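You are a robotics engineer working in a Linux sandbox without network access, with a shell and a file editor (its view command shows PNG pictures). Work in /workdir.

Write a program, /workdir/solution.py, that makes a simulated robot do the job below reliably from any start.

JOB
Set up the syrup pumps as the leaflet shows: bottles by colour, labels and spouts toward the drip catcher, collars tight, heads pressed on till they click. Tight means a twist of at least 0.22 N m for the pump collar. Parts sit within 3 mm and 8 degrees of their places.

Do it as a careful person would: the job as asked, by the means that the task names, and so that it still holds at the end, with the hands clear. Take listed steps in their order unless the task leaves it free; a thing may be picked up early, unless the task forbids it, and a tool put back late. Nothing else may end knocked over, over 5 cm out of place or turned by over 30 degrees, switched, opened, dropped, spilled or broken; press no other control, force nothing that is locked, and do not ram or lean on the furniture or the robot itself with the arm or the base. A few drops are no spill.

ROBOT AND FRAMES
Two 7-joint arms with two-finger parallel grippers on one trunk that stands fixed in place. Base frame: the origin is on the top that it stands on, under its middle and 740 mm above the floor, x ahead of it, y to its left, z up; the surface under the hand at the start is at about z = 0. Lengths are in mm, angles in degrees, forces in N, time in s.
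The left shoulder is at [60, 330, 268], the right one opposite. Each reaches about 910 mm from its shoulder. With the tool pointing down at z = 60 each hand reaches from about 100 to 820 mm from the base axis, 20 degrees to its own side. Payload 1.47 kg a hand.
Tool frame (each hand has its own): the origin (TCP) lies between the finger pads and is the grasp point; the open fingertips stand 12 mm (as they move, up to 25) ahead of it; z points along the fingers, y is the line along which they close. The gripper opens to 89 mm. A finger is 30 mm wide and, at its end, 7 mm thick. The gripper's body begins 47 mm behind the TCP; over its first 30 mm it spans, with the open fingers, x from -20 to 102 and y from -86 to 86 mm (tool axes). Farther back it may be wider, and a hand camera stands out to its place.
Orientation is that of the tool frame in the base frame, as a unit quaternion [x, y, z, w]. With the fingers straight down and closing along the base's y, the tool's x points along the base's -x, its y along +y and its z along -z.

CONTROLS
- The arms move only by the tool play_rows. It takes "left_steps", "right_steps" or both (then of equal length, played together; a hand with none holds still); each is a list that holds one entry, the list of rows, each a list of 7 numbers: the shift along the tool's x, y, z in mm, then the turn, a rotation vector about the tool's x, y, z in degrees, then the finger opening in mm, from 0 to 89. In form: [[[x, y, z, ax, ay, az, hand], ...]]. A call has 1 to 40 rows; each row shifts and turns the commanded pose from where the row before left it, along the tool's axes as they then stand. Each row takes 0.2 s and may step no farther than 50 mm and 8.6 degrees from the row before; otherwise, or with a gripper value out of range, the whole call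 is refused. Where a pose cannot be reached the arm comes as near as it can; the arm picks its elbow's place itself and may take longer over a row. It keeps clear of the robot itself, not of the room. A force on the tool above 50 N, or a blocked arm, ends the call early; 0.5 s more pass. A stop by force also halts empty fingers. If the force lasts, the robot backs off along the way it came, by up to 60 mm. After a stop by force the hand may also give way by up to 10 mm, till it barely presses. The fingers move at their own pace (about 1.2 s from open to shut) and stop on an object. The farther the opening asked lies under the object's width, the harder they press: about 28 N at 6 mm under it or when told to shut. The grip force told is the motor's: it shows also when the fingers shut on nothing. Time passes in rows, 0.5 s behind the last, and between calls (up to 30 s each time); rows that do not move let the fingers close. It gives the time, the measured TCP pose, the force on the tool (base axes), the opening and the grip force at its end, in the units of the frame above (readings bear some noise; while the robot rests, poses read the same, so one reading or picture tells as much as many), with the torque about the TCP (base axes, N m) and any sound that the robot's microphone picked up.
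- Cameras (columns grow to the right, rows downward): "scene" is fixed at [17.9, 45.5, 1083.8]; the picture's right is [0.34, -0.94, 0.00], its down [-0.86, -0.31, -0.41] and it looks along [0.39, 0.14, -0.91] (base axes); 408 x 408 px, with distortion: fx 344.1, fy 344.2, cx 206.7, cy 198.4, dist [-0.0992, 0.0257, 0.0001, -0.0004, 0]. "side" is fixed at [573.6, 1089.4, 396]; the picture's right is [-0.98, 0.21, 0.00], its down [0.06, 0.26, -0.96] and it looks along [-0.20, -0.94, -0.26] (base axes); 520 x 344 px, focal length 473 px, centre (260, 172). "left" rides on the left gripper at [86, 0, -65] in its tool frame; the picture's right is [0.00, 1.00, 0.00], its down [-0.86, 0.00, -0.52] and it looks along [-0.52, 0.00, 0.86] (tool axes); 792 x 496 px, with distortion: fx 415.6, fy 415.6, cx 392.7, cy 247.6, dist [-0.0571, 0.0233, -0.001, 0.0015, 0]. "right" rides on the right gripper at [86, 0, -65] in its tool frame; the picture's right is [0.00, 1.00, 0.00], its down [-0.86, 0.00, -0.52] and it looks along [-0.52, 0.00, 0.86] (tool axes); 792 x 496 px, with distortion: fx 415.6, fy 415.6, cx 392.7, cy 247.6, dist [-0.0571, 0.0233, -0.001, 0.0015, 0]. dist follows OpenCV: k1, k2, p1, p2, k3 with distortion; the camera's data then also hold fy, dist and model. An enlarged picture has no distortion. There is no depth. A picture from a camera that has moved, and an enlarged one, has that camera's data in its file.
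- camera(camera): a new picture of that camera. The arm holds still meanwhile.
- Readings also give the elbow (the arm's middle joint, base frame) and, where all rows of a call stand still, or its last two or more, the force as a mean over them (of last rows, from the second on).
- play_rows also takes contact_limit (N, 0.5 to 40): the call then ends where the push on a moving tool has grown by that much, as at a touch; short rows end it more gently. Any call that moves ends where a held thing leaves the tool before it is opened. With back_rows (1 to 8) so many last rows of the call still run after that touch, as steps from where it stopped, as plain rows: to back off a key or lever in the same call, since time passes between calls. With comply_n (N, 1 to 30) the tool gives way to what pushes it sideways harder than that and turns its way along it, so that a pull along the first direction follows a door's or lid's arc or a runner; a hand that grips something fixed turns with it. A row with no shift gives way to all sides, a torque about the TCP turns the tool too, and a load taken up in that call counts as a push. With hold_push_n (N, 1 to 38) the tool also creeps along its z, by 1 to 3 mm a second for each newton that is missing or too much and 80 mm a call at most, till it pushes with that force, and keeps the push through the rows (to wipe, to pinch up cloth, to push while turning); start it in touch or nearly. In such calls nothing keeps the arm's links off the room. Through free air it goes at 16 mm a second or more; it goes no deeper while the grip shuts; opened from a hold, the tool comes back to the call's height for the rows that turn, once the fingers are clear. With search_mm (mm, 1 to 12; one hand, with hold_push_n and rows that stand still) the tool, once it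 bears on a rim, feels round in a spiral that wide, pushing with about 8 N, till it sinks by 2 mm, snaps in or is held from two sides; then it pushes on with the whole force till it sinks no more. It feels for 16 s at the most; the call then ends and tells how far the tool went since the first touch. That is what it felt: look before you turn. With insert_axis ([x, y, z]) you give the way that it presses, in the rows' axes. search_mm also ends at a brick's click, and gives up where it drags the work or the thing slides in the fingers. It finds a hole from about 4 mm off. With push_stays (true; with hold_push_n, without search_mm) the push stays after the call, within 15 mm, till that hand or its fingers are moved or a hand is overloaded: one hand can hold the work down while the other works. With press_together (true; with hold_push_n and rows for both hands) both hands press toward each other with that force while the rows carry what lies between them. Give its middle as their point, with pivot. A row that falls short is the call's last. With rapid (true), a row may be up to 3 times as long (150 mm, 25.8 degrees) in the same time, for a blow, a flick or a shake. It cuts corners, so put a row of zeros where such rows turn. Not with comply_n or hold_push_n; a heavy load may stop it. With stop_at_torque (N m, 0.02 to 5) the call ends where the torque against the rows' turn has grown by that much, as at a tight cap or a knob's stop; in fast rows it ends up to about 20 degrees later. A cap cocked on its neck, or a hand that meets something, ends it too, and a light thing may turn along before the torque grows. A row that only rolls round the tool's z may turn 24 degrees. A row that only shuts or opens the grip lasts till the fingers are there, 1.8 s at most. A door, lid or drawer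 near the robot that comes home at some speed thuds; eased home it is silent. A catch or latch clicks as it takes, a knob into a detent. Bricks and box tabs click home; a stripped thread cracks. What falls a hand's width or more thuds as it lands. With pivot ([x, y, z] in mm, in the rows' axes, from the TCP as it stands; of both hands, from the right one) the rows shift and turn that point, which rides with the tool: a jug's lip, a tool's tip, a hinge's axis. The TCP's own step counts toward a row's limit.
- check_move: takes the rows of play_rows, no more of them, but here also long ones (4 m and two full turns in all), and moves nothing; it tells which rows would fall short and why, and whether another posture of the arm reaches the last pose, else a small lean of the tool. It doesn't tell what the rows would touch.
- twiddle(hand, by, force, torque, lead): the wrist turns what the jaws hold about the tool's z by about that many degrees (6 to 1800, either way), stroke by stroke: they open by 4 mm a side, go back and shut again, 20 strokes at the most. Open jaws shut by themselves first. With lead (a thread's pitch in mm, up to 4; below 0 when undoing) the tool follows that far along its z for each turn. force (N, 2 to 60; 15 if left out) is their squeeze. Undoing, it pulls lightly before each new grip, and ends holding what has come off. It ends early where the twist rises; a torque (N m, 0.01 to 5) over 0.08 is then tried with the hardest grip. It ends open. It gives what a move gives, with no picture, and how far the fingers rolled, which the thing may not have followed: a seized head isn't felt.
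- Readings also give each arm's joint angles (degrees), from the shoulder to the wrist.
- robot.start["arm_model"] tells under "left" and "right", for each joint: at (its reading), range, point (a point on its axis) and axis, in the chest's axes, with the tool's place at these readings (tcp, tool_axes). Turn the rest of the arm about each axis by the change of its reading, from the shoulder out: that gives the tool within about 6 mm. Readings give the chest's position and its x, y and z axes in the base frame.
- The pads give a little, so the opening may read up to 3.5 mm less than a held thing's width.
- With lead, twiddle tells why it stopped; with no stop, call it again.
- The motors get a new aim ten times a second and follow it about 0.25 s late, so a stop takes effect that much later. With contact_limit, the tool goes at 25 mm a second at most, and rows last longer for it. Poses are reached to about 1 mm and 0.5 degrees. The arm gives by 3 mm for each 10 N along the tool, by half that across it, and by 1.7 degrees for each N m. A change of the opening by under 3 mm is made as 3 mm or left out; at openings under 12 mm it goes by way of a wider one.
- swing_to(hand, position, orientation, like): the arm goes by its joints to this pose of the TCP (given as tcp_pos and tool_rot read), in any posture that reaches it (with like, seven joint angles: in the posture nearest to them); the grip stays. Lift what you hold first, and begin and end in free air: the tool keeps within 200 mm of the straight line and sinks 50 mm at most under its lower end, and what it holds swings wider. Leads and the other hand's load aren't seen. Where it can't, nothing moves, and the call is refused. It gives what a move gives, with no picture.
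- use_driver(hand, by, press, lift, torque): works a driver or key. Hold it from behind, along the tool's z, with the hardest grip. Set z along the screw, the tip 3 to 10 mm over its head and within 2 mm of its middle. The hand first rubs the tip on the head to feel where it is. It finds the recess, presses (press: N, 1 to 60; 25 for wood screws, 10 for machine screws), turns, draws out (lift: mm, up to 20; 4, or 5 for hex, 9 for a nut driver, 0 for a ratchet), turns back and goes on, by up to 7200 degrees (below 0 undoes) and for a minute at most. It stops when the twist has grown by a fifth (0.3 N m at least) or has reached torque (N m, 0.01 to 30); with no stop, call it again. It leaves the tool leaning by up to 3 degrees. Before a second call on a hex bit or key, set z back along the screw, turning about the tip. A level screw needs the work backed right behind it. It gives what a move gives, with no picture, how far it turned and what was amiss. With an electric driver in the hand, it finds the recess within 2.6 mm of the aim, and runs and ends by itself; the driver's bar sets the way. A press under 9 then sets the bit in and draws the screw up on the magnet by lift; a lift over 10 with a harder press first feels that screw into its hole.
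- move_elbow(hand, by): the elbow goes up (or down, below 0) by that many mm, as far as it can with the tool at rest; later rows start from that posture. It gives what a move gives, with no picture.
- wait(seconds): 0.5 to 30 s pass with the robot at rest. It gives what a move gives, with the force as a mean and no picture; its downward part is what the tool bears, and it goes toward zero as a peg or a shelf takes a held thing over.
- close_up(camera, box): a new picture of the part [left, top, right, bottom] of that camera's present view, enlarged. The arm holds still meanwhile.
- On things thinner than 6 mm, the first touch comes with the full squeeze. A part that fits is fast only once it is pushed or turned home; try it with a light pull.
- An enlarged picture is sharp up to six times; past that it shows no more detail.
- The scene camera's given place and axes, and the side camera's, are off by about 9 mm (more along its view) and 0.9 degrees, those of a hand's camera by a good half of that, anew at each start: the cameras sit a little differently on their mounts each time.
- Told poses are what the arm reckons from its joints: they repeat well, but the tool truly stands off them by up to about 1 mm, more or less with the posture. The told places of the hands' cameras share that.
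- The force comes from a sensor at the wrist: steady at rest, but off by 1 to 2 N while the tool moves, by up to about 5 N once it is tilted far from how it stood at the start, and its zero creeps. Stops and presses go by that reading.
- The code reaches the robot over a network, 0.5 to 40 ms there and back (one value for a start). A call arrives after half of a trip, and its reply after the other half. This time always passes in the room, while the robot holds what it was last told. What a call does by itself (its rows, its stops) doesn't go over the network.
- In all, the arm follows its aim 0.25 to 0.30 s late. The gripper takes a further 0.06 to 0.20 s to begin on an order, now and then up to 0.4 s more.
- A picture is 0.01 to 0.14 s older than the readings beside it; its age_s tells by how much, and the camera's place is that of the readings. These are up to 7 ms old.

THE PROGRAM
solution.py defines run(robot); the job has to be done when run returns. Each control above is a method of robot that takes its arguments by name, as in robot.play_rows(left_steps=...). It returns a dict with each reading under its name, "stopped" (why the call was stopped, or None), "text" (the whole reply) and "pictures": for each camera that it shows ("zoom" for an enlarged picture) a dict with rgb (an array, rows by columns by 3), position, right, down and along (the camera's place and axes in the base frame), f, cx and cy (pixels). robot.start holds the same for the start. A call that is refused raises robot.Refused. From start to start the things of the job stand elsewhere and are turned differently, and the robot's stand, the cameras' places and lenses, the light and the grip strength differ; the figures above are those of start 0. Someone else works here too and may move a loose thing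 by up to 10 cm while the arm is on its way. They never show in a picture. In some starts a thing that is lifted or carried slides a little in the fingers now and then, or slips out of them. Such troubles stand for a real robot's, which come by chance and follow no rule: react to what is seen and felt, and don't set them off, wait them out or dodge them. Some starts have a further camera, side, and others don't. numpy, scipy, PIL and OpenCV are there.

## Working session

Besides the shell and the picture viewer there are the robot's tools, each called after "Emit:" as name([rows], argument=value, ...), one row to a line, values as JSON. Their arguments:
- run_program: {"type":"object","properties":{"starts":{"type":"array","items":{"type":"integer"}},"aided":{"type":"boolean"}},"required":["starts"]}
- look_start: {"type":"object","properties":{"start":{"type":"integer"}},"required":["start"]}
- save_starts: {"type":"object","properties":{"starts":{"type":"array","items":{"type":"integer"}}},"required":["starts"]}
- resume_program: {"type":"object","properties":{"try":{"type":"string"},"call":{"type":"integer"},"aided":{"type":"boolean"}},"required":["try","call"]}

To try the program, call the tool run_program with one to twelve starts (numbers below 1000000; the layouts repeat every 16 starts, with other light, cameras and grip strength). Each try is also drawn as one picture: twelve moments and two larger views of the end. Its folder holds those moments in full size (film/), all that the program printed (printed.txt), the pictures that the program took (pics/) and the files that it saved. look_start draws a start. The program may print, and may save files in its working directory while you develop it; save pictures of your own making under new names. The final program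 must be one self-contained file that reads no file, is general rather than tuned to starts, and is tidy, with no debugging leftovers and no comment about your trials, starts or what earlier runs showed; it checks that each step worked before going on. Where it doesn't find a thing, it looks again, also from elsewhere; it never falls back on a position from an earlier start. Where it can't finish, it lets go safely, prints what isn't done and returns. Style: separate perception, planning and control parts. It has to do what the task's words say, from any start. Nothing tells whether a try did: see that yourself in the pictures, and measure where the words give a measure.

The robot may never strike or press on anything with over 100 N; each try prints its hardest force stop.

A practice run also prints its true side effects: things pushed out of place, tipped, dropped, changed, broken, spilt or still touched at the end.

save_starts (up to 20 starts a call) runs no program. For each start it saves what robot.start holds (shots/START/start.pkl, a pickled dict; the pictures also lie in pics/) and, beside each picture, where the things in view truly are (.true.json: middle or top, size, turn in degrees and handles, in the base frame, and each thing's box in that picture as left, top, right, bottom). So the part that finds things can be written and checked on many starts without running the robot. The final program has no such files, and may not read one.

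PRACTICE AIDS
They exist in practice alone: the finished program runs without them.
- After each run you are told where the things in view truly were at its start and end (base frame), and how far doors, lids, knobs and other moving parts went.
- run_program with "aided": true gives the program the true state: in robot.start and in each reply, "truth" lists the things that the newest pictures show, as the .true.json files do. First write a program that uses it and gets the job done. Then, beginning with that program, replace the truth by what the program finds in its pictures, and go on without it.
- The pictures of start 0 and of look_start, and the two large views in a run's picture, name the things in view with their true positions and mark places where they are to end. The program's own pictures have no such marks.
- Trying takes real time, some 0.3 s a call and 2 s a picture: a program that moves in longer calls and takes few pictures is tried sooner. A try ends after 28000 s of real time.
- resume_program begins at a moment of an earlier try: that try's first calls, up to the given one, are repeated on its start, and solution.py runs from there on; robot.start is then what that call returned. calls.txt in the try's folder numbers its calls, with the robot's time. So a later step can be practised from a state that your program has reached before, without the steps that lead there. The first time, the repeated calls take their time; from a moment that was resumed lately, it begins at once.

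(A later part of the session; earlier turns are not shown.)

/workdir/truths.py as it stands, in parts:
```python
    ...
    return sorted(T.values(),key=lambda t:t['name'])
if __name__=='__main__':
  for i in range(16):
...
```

View /workdir/v/rights.png

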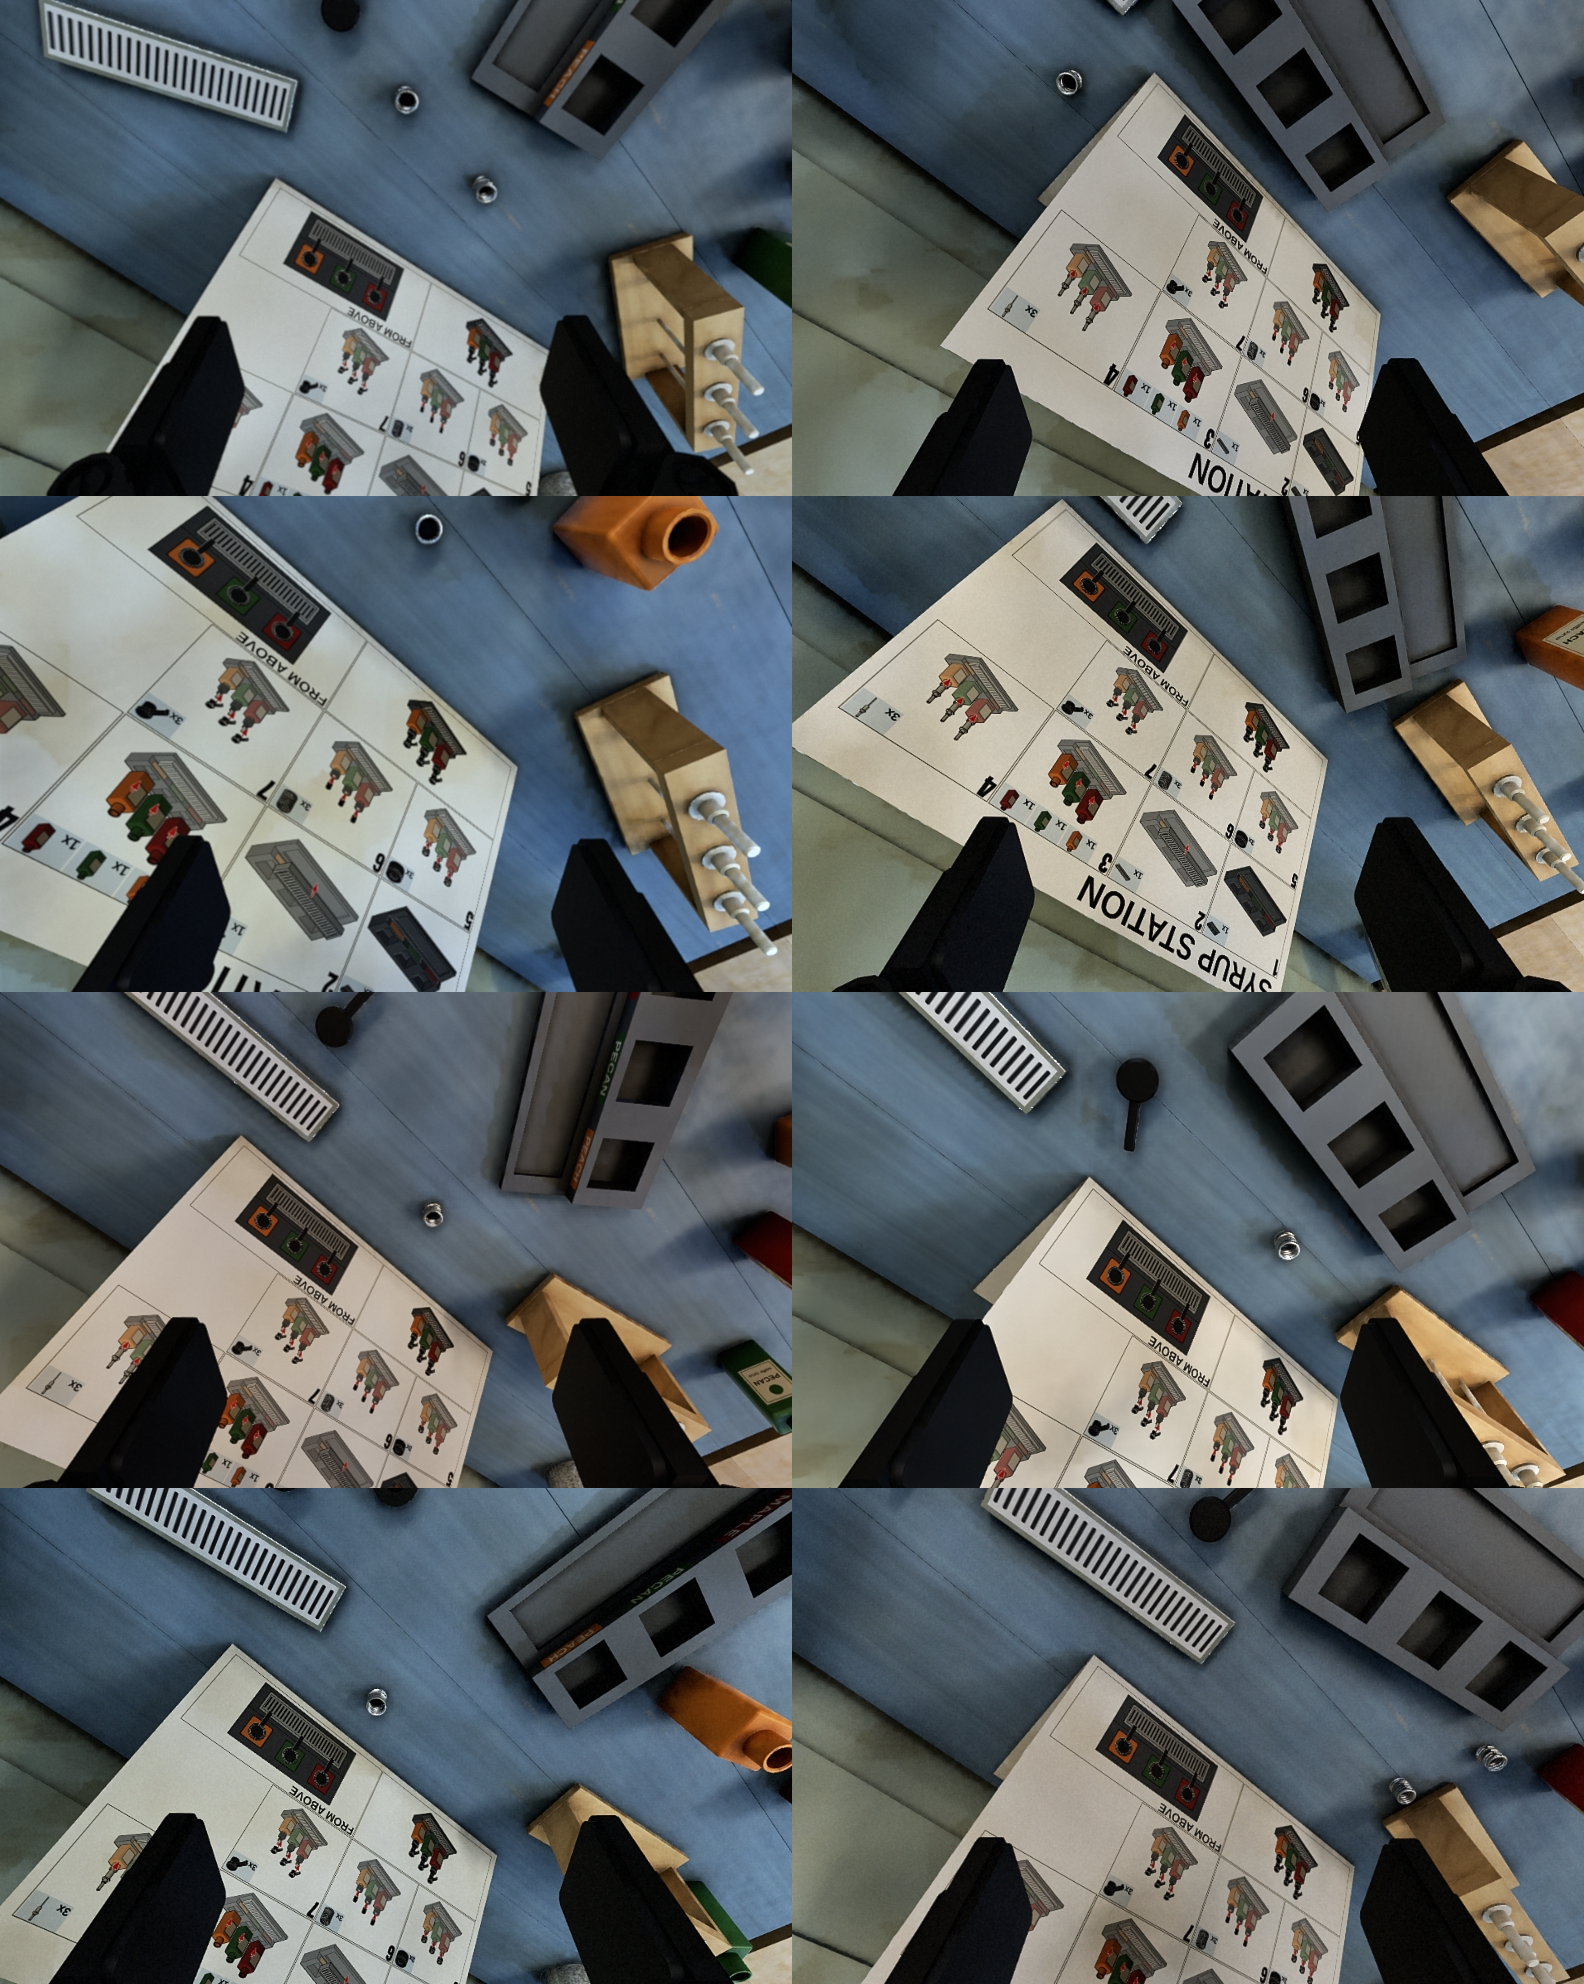

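```bash
cd /workdir; cat > solution.py <<'E'
import numpy as np, cv2
def run(robot):
    def cu(cam,box,name):
        r=robot.close_up(camera=cam,box=box)
        p=r['pictures']['zoom']
        print(name,{k:(v if k!='rgb' else v.shape) for k,v in p.items()})
        print(r['text'])
        cv2.imwrite(name+'.png',p['rgb'][::-1,::-1,::-1])
    cu('right',[0,0,540,460],'leaf')
    cu('right',[240,20,420,190],'top')
    cu('right',[30,110,260,290],'s4')
    cu('right',[190,220,360,370],'s3')
    cu('right',[250,140,420,270],'s7')
    cu('right',[360,220,540,370],'s56')
    cu('right',[320,300,520,450],'s12')
    cu('right',[430,190,540,290],'fin')
    cu('right',[590,170,792,420],'rack')
    cu('scene',[100,100,400,400],'scene')
    print(robot.start['truth'])
    print(dir(robot))
E
```

```text
(no output)
```

Emit:
run_program(starts=[3], aided=true)

```text
start 3: the program ran to its end; ended at 0 s after 10 calls; force stops 0; side effects: none; picture: runs/002_start3/film.png
truly, at the start (base frame, mm): syrup caddy middle [444.0, 181.0, 17.0], turned -156.0 degrees; drip catcher middle [325.0, -113.0, 9.0], turned -135.0 degrees; syrup bottle middle [410.0, 453.0, 64.0], turned -5.0 degrees; pump body middle [719.0, 392.0, 99.0], turned -137.0 degrees; pump spring middle [186.0, 228.0, 12.0], turned 21.0 degrees; syrup bottle middle [715.0, 598.0, 64.0], turned -125.0 degrees; pump body middle [671.0, 348.0, 99.0], turned -137.0 degrees; pump spring middle [302.0, 250.0, 12.0], turned 72.0 degrees; syrup bottle middle [509.0, 386.0, 64.0], turned -48.0 degrees; pump body middle [623.0, 304.0, 99.0], turned -137.0 degrees; pump spring middle [35.0, 163.0, 12.0], turned -126.0 degrees; pump collar middle [195.0, 127.0, 10.0], turned 101.0 degrees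; pump collar middle [100.0, 133.0, 10.0], turned -39.0 degrees; pump collar middle [116.0, 55.0, 10.0], turned -85.0 degrees; pump head middle [282.0, 43.0, 14.0], turned -151.0 degrees; pump head middle [204.0, -38.0, 14.0], turned -170.0 degrees
truly, at the end (base frame, mm): syrup caddy middle [444.0, 181.0, 17.0], turned -156.0 degrees; drip catcher middle [325.0, -113.0, 9.0], turned -135.0 degrees; syrup bottle middle [410.0, 453.0, 64.0], turned -5.0 degrees; pump body middle [719.0, 392.0, 99.0], turned -137.0 degrees; pump spring middle [186.0, 228.0, 12.0], turned 21.0 degrees; syrup bottle middle [715.0, 598.0, 64.0], turned -125.0 degrees; pump body middle [671.0, 348.0, 99.0], turned -137.0 degrees; pump spring middle [302.0, 250.0, 12.0], turned 72.0 degrees; syrup bottle middle [509.0, 386.0, 64.0], turned -48.0 degrees; pump body middle [623.0, 304.0, 99.0], turned -137.0 degrees; pump spring middle [35.0, 163.0, 12.0], turned -126.0 degrees; pump collar middle [195.0, 127.0, 10.0], turned 101.0 degrees; pump collar middle [100.0, 133.0, 10.0], turned -39.0 degrees; pump collar middle [116.0, 55.0, 10.0], turned -85.0 degrees; pump head middle [282.0, 43.0, 14.0], turned -151.0 degrees; pump head middle [204.0, -38.0, 14.0], turned -170.0 degrees
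 'centre': [325.0, -113.0, 9.0], 'size': [220.0, 50.0, 17.0], 'yaw': -135.0, 'tilt': 0, 'foot_top_z': [0.0, 17.0]}, {'name': 'syrup bottle', 'centre': [410.0, 453.0, 64.0], 'size': [50.0, 50.0, 128.0], 'yaw': -5.0, 'tilt': 0, 'foot_top_z': [0.0, 128.0]}, {'name': 'pump body', 'centre': [719.0, 392.0, 99.0], 'size': [27.0, 27.0, 163.0], 'yaw': -137.0, 'tilt': 0, 'foot_top_z': [17.0, 180.0]}, {'name': 'pump spring', 'centre': [186.0, 228.0, 12.0], 'size': [21.0, 21.0, 24.0], 'yaw': 21.0, 'tilt': 0, 'foot_top_z': [0.0, 24.0]}, {'name': 'syrup bottle', 'centre': [715.0, 598.0, 64.0], 'size': [50.0, 50.0, 128.0], 'yaw': -125.0, 'tilt': 0, 'foot_top_z': [0.0, 128.0]}, {'name': 'pump body', 'centre': [671.0, 348.0, 99.0], 'size': [27.0, 27.0, 163.0], 'yaw': -137.0, 'tilt': 0, 'foot_top_z': [17.0, 180.0]}, {'name': 'pump spring', 'centre': [302.0, 250.0, 12.0], 'size': [21.0, 21.0, 24.0], 'yaw': 72.0, 'tilt': 0, 'foot_top_z': [0.0, 24.0]}, {'name': 'syrup bottle', 'centre': [509.0, 386.0, 64.0], 'size': [50.0, 50.0, 128.0], 'yaw': -48.0, 'tilt': 0, 'foot_top_z': [0.0, 128.0]}, {'name': 'pump body', 'centre': [623.0, 304.0, 99.0], 'size': [27.0, 27.0, 163.0], 'yaw': -137.0, 'tilt': 0, 'foot_top_z': [17.0, 180.0]}, {'name': 'pump spring', 'centre': [35.0, 163.0, 12.0], 'size': [21.0, 21.0, 24.0], 'yaw': -126.0, 'tilt': 0, 'foot_top_z': [0.0, 24.0]}, {'name': 'pump collar', 'centre': [195.0, 127.0, 10.0], 'size': [37.0, 37.0, 20.0], 'yaw': 101.0, 'tilt': 0, 'foot_top_z': [0.0, 20.0]}, {'name': 'pump collar', 'centre': [100.0, 133.0, 10.0], 'size': [37.0, 37.0, 20.0], 'yaw': -39.0, 'tilt': 0, 'foot_top_z': [0.0, 20.0]}, {'name': 'pump collar', 'centre': [116.0, 55.0, 10.0], 'size': [37.0, 37.0, 20.0], 'yaw': -85.0, 'tilt': 0, 'foot_top_z': [0.0, 20.0]}, {'name': 'pump head', 'centre':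 [282.0, 43.0, 14.0], 'size': [32.0, 72.0, 28.0], 'yaw': -151.0, 'tilt': 0, 'foot_top_z': [0.0, 28.0]}, {'name': 'pump head', 'centre': [204.0, -38.0, 14.0], 'size': [32.0, 72.0, 28.0], 'yaw': -170.0, 'tilt': 0, 'foot_top_z': [0.0, 28.0]}]
['Refused', '__class__', '__delattr__', '__dict__', '__dir__', '__doc__', '__eq__', '__firstlineno__', '__format__', '__ge__', '__getattr__', '__getattribute__', '__getstate__', '__gt__', '__hash__', '__init__', '__init_subclass__', '__le__', '__lt__', '__module__', '__ne__', '__new__', '__reduce__', '__reduce_ex__', '__repr__', '__setattr__', '__sizeof__', '__static_attributes__', '__str__', '__subclasshook__', '__weakref__', '_answer', '_n', 'start']
```

```bash
cd /workdir; ls -R runs; head -c 2500 runs/002_start3/printed.txt; cat runs/002_start3/calls.txt
```

```text
runs:
002_start3

runs/002_start3:
calls.txt
film
film.png
fin.png
leaf.png
pics
printed.txt
rack.png
s12.png
s3.png
s4.png
s56.png
s7.png
scene.png
solution.py
top.png

runs/002_start3/film:
00_0s.png
01_0s.png
02_0s.png
03_0s.png
04_0s.png
05_0s.png
06_0s.png
07_0s.png
08_0s.png
09_0s.png
10_0s.png
11_0s.png

runs/002_start3/pics:
000_left.json
000_left.png
000_right.json
000_right.png
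000_scene.json
000_scene.png
000_side.json
000_side.png
001_zoom.json
001_zoom.png
002_zoom.json
002_zoom.png
003_zoom.json
003_zoom.png
004_zoom.json
004_zoom.png
005_zoom.json
005_zoom.png
006_zoom.json
006_zoom.png
007_zoom.json
007_zoom.png
008_zoom.json
008_zoom.png
009_zoom.json
009_zoom.png
010_zoom.json
010_zoom.png
leaf {'position': array([376. , -14.5, 450.3]), 'right': array([-3.e-04,  1.e+00, -9.e-04]), 'down': array([8.561e-01, 8.000e-04, 5.170e-01]), 'along': array([ 5.170e-01, -7.000e-04, -8.561e-01]), 'f': 433.2, 'cx': 430.1, 'cy': 267.1, 'age_s': 0.034, 'rgb': (498, 792, 3)}
1.04 times; it has an f, cx and cy of its own
top {'position': array([376. , -14.6, 450.3]), 'right': array([-1.e-04,  1.e+00, -1.e-03]), 'down': array([8.56e-01, 6.00e-04, 5.17e-01]), 'along': array([ 5.17e-01, -8.00e-04, -8.56e-01]), 'f': 1185.5, 'cx': 579.6, 'cy': 662.6, 'age_s': 0.051, 'rgb': (498, 792, 3)}
2.85 times; it has an f, cx and cy of its own
s4 {'position': array([376. , -14.6, 450.3]), 'right': array([ 0.e+00,  1.e+00, -9.e-04]), 'down': array([8.560e-01, 5.000e-04, 5.171e-01]), 'along': array([ 0.5171, -0.0009, -0.856 ]), 'f': 1110.5, 'cx': 1077.5, 'cy': 379.9, 'age_s': 0.024, 'rgb': (498, 792, 3)}
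2.67 times; it has an f, cx and cy of its own
s3 {'position': array([376. , -14.6, 450.3]), 'right': array([ 0.e+00,  1.e+00, -9.e-04]), 'down': array([8.560e-01, 5.000e-04, 5.171e-01]), 'along': array([ 0.5171, -0.0009, -0.856 ]), 'f': 1355.4, 'cx': 786.4, 'cy': 90.8, 'age_s': 0.03, 'rgb': (498, 792, 3)}
3.26 times; it has an f, cx and cy of its own
s7 {'position': array([376. , -14.6, 450.3]), 'right': array([ 1.e-04,  1.e+00, -8.e-04]), 'down': array([8.560e-01, 4.000e-04, 5.171e-01]), 'along': array([ 5.171e-01, -8.000e-04, -8.560e-01]), 'f': 1577.0, 'cx': 617.9, 'cy': 412.2, 'age_s': 0.047, 'rgb': (498, 792, 3)}
3.79 times; it has an f, cx and cy of its own
s56 {'position': array([376. , -14.6, 450.4]), 'right': array([ 1.e-04,  1.e+00, -8.e-04]), 'down': array([8.560e-01, 4.000e-04, 5.171e-01]), 'along': array([ 5.171e-01, -8.000e-04, -8.560e-01]), 'f': 1366.5, 'cx': 205.5, 'cy': 91.0, 'age_s': 0.03, 'rgb': (498, 792, 3)}
3.29 times; it has an f, cx and cy of its own
s12 {'position': array([376. , -14.6, 450.4]), 'right': array([ 0.e+00,  1.e+00, -7.e-04]), 'down': array([8.560e-01, 4.000e-04, 5.171e-01]), 'along': array([ 5.171e-01, -7.000e-04, -8.560e-01]), 'f': 1348.8, 'cx': 306.2, 'cy': -170.5, 'age_s': 0.046, 'rgb': (498, 792, 3)}
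3.25 times; it has an f, cx and cy of its own
fin {'position': array([376. , -14.5, 450.4]), 'right': array([ 0.e+00,  1.e+00, -7.e-04]), 'down': array([8.560e-01, 4.000e-04, 5.171e-01]), 'along': array([ 5.171e-01, -7.000e-04, -8.560e-01]), 'f': 2056.6, 'cx': -63.0, 'cy': 286.4, 'age_s': 0.043, 'rgb': (498, 792, 3)}
4.95 times; it has an f1 0.1 s close_up
2 0.1 s close_up
3 0.1 s close_up
4 0.2 s close_up
5 0.2 s close_up
6 0.3 s close_up
7 0.3 s close_up
8 0.4 s close_up
9 0.4 s close_up
10 0.5 s close_up
```

```bash
cd /workdir; cat > mont.py <<'E'
import sys,cv2,numpy as np
def mont(files,out,cols=2,scale=1.0,label=True):
    ims=[cv2.imread(f) if isinstance(f,str) else f for f in files]
    ims=[cv2.resize(i,None,fx=scale,fy=scale,interpolation=cv2.INTER_AREA if scale<1 else cv2.INTER_CUBIC) for i in ims]
    h=max(i.shape[0] for i in ims); w=max(i.shape[1] for i in ims)
    rows=(len(ims)+cols-1)//cols
    M=np.zeros((rows*h,cols*w,3),np.uint8)
    for k,i in enumerate(ims):
        r,c=divmod(k,cols); M[r*h:r*h+i.shape[0],c*w:c*w+i.shape[1]]=i
        if label and isinstance(files[k],str): cv2.putText(M,files[k].split('/')[-1][:-4],(c*w+4,r*h+14),0,0.5,(0,255,255),1)
    cv2.imwrite(out,M)
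if __name__=='__main__':
    mont(sys.argv[4:],sys.argv[1],int(sys.argv[2]),float(sys.argv[3]))
E
cd runs/002_start3; python3 ../../mont.py ../../v/m.png 2 1 s12.png s3.png s4.png s56.png s7.png fin.png top.png rack.png
```

```text
(no output)
```

View /workdir/v/m.png

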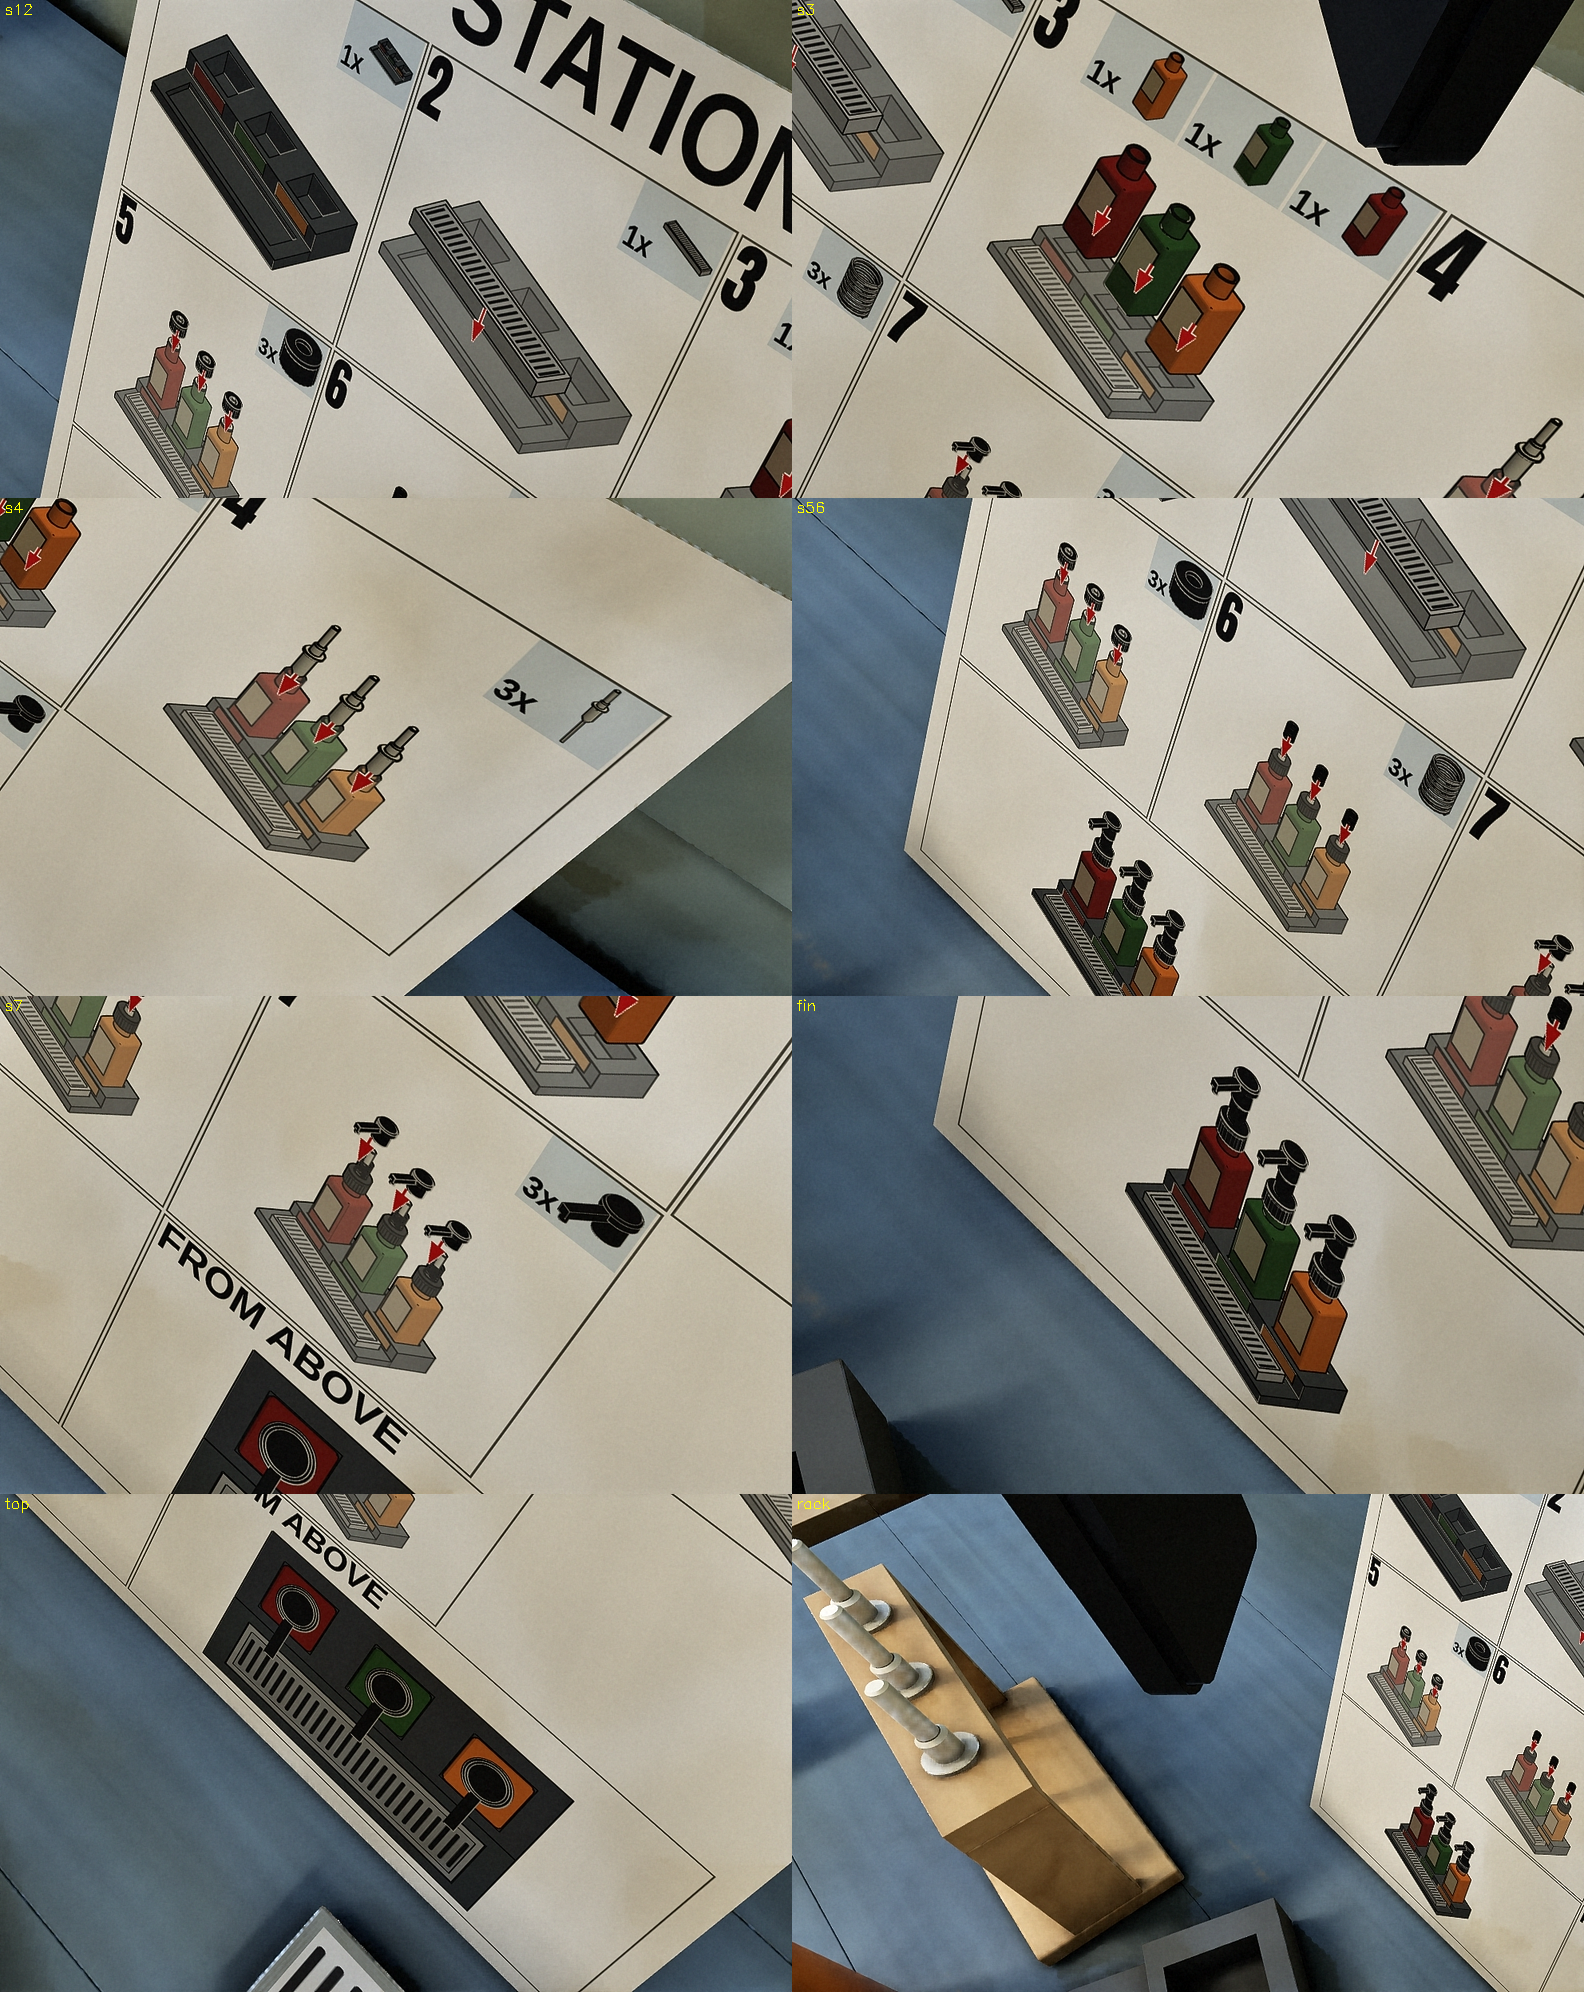

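View /workdir/runs/002_start3/film.png

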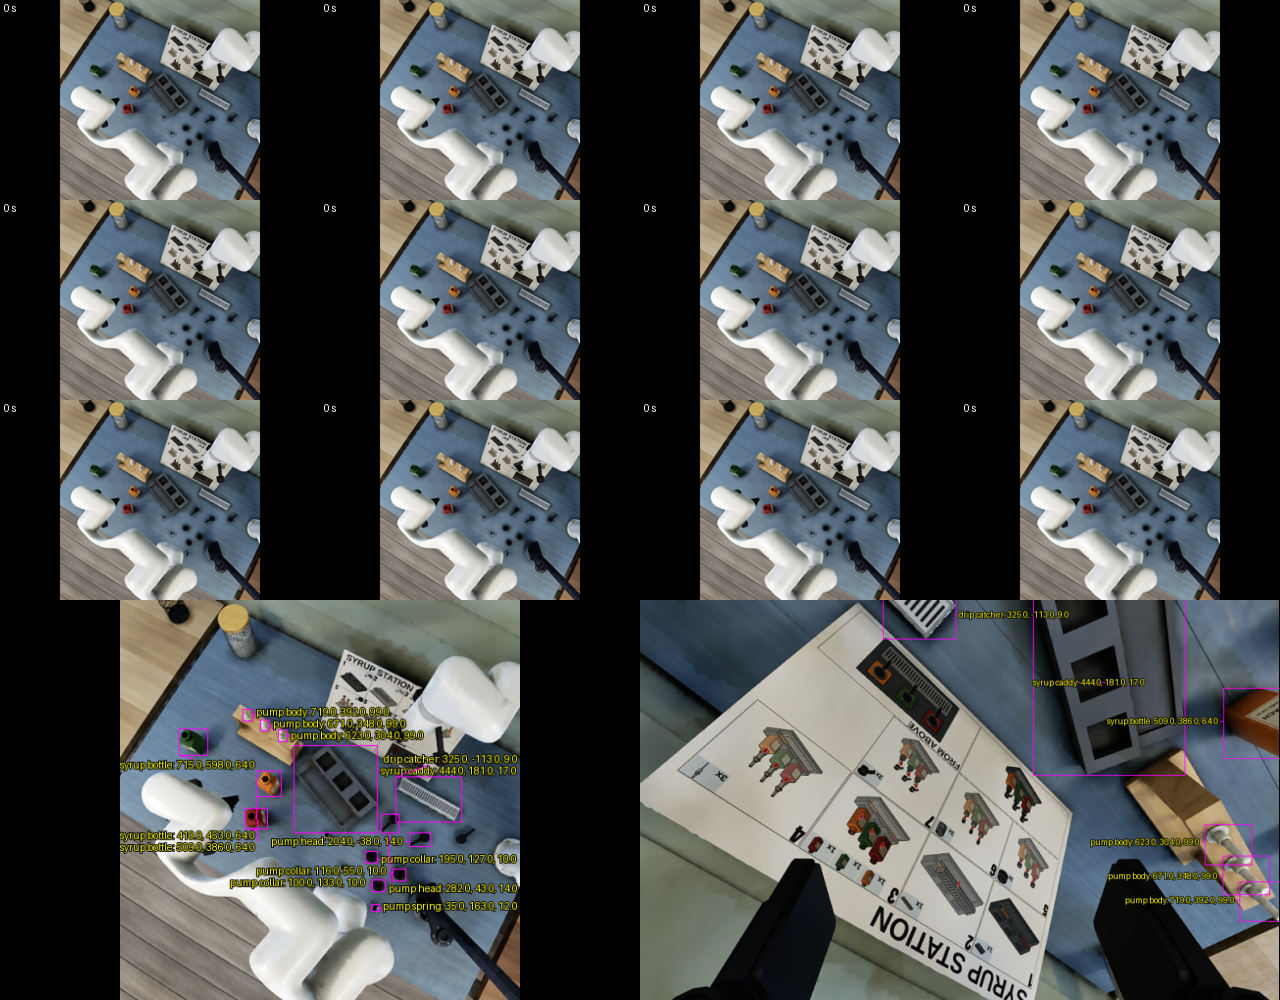

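```bash
cd /workdir; cat > geo.py <<'E'
import numpy as np, cv2, pickle, json
def load(i): return pickle.load(open(f'/workdir/shots/{i}/start.pkl','rb'))
def proj(p,P):
    P=np.asarray(P,float); d=P-np.array(p['position'])
    z=d@np.array(p['along']); x=d@np.array(p['right'])/z; y=d@np.array(p['down'])/z
    if 'dist' in p:
        k1,k2,p1,p2,k3=p['dist']; r2=x*x+y*y; g=1+k1*r2+k2*r2**2+k3*r2**3
        x,y=x*g+2*p1*x*y+p2*(r2+2*x*x), y*g+p1*(r2+2*y*y)+2*p2*x*y
    return np.stack([p['f']*x+p['cx'],p.get('fy',p['f'])*y+p['cy']],-1)
def top(p,x0=-150,x1=950,y0=-500,y1=800,s=0.6,z=0):
    X,Y=np.meshgrid(np.arange(x1,x0,-1/s),np.arange(y1,y0,-1/s),indexing='ij')
    uv=proj(p,np.stack([X,Y,X*0+z],-1)).astype(np.float32)
    return cv2.remap(p['rgb'],uv[...,0],uv[...,1],cv2.INTER_CUBIC)
E
python3 - <<'E'
from geo import *
from mont import mont
ims=[]
for i in [0,2,5,9,12,13]:
    im=top(load(i)['pictures']['scene'])[...,::-1].copy()
    for x in range(0,901,200):
        for y in range(-400,801,200):
            cv2.drawMarker(im,(int((800-y)*.6),int((950-x)*.6)),(0,255,255) if x or y else (0,0,255),0,8)
    ims.append(im)
mont(ims,'v/m.png',2)
E
```

```text
(no output)
```

View /workdir/v/m.png

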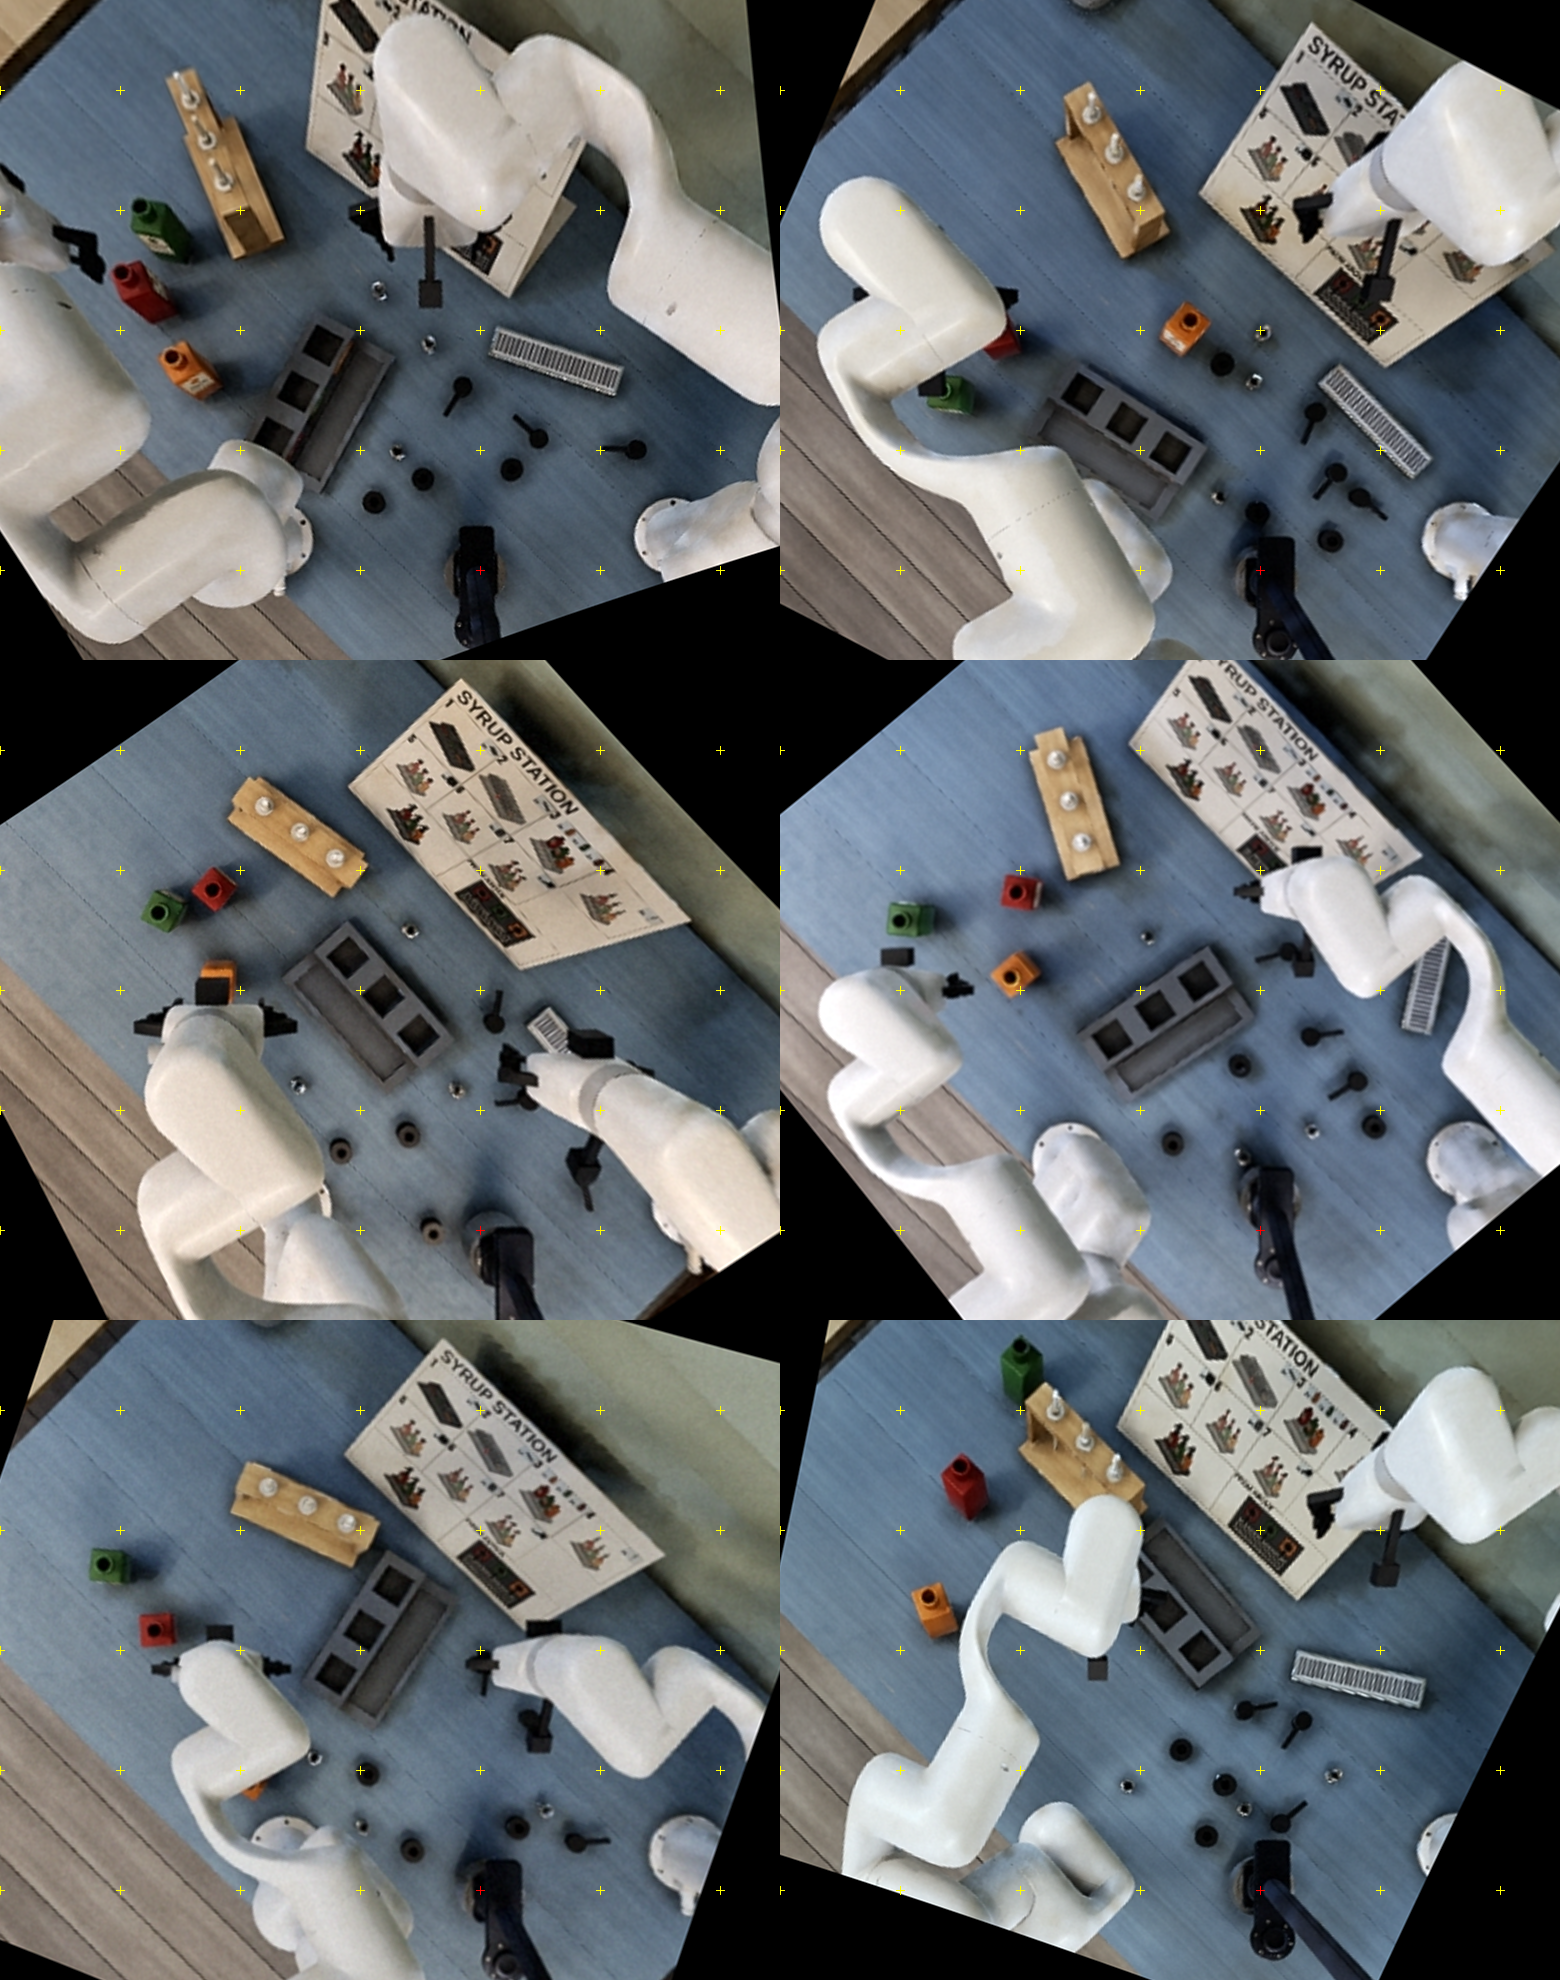

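```bash
cd /workdir; mkdir -p src; cat > src/x_base.py <<'E'
import numpy as np, cv2, pickle, time
from scipy.spatial.transform import Rotation as Rot
def rz(a): return Rot.from_euler('z',a,degrees=True).as_matrix()
def ry(a): return Rot.from_euler('y',a,degrees=True).as_matrix()
def rx(a): return Rot.from_euler('x',a,degrees=True).as_matrix()
DOWN=np.diag([-1.,1,-1])
def down(az,tilt=0):
    "camera looks toward azimuth az; tilt>0 points the fingers toward az"
    return rz(az)@ry(-tilt)@DOWN
class X:
    def __init__(s,robot):
        s.r=robot; s.last=dict(robot.start); s.open={h:float(np.clip(robot.start[h+'_opening'],0,89)) for h in('left','right')}; s.n=0
    def note(s,r):
        s.last.update({k:v for k,v in r.items()}); return r
    def pose(s,h): return np.array(s.last[h+'_tcp_pos']),Rot.from_quat(s.last[h+'_tool_rot']).as_matrix()
    def rows(s,h,p,R,op=None,step=45,turn=8.3,start=None):
        p0,R0=start or s.pose(h)
        if op is not None: s.open[h]=op
        rv=Rot.from_matrix(R0.T@R).as_rotvec()
        n=int(max(1,np.ceil(np.linalg.norm(p-p0)/step),np.ceil(np.degrees(np.linalg.norm(rv))/turn)))
        out=[]
        for i in range(n):
            Ri=R0@Rot.from_rotvec(rv*i/n).as_matrix()
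            out.append([*(Ri.T@(p-p0)/n),*np.degrees(rv/n),s.open[h]])
        return [[float(v) for v in r] for r in out]
    def play(s,h,rows,**kw):
        t=time.time()
        r=s.note(s.r.play_rows(**{h+'_steps':[rows]},**kw))
        s.say(h,r,f'play {len(rows)} {kw} real {time.time()-t:.1f}')
        return r
    def say(s,h,r,w=''):
        extra={k:v for k,v in r.items() if not k.startswith(('left_','right_','chest','text','pictures','truth','time_s')) and v is not None}
        print(w,'t',r.get('time_s'),h,r.get(h+'_tcp_pos'),'F',r.get(h+'_ft_force'),'T',r.get(h+'_ft_torque'),'op',r.get(h+'_opening'),r.get(h+'_gripper_force'),'q',r.get(h+'_joint angles'),extra)
    def go(s,h,p,R=None,op=None,step=45,**kw):
        R=s.pose(h)[1] if R is None else R
        rows=s.rows(h,np.array(p,float),R,op,step)
        while rows:
            r=s.play(h,rows[:40],**kw); rows=rows[40:]
            if r['stopped']: break
        return r
    def grip(s,h,op):
        s.open[h]=op
        return s.play(h,[[0,0,0,0,0,0,op]])
    def shot(s,cam,name,box=None):
        r=s.r.camera(camera=cam) if box is None else s.r.close_up(camera=cam,box=[int(b) for b in box])
        p=dict(r['pictures'][cam if box is None else 'zoom'])
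        if cam in('left','right'): p['tool']=s.pose(cam); p['hand']=cam
        cv2.imwrite(name+'.png',p['rgb'][...,::-1]); pickle.dump(p,open(name+'.pkl','wb'))
        return p
    def look(s,h,target,az,dist,elev=59):
        "put the camera's axis on target; elev = the view's angle under the horizontal"
        R=down(az,59-elev); a=R@np.array([-0.5176,0,0.8556])
        return s.go(h,np.array(target)-a*dist-R@np.array([86,0,-65.]),R)
    def zoom(s,cam,name,k,c=(393,248)):
        return s.shot(cam,name,[c[0]-396/k,c[1]-248/k,c[0]+396/k,c[1]+248/k])
E
cat > /tmp/e.py <<'E'
def run(robot):
    x=X(robot)
    r=x.go('right',[300,-300,400],down(0)); print(r['text']); print(list(r['pictures']))
    x.shot('side','side'); x.shot('side','sidez',[200,0,520,200]); x.shot('scene','scene')
    k=0
    for az,el in [(-90,70),(-40,70),(20,70),(70,70),(-150,70),(-66,50),(-110,50),(-20,50)]:
        x.look('left',[444,181,20],az,330,el); x.shot('left',f'cad{k}'); x.zoom('left',f'cadz{k}',1.6); k+=1
E
cat src/x_base.py /tmp/e.py > solution.py
```

```text
(no output)
```

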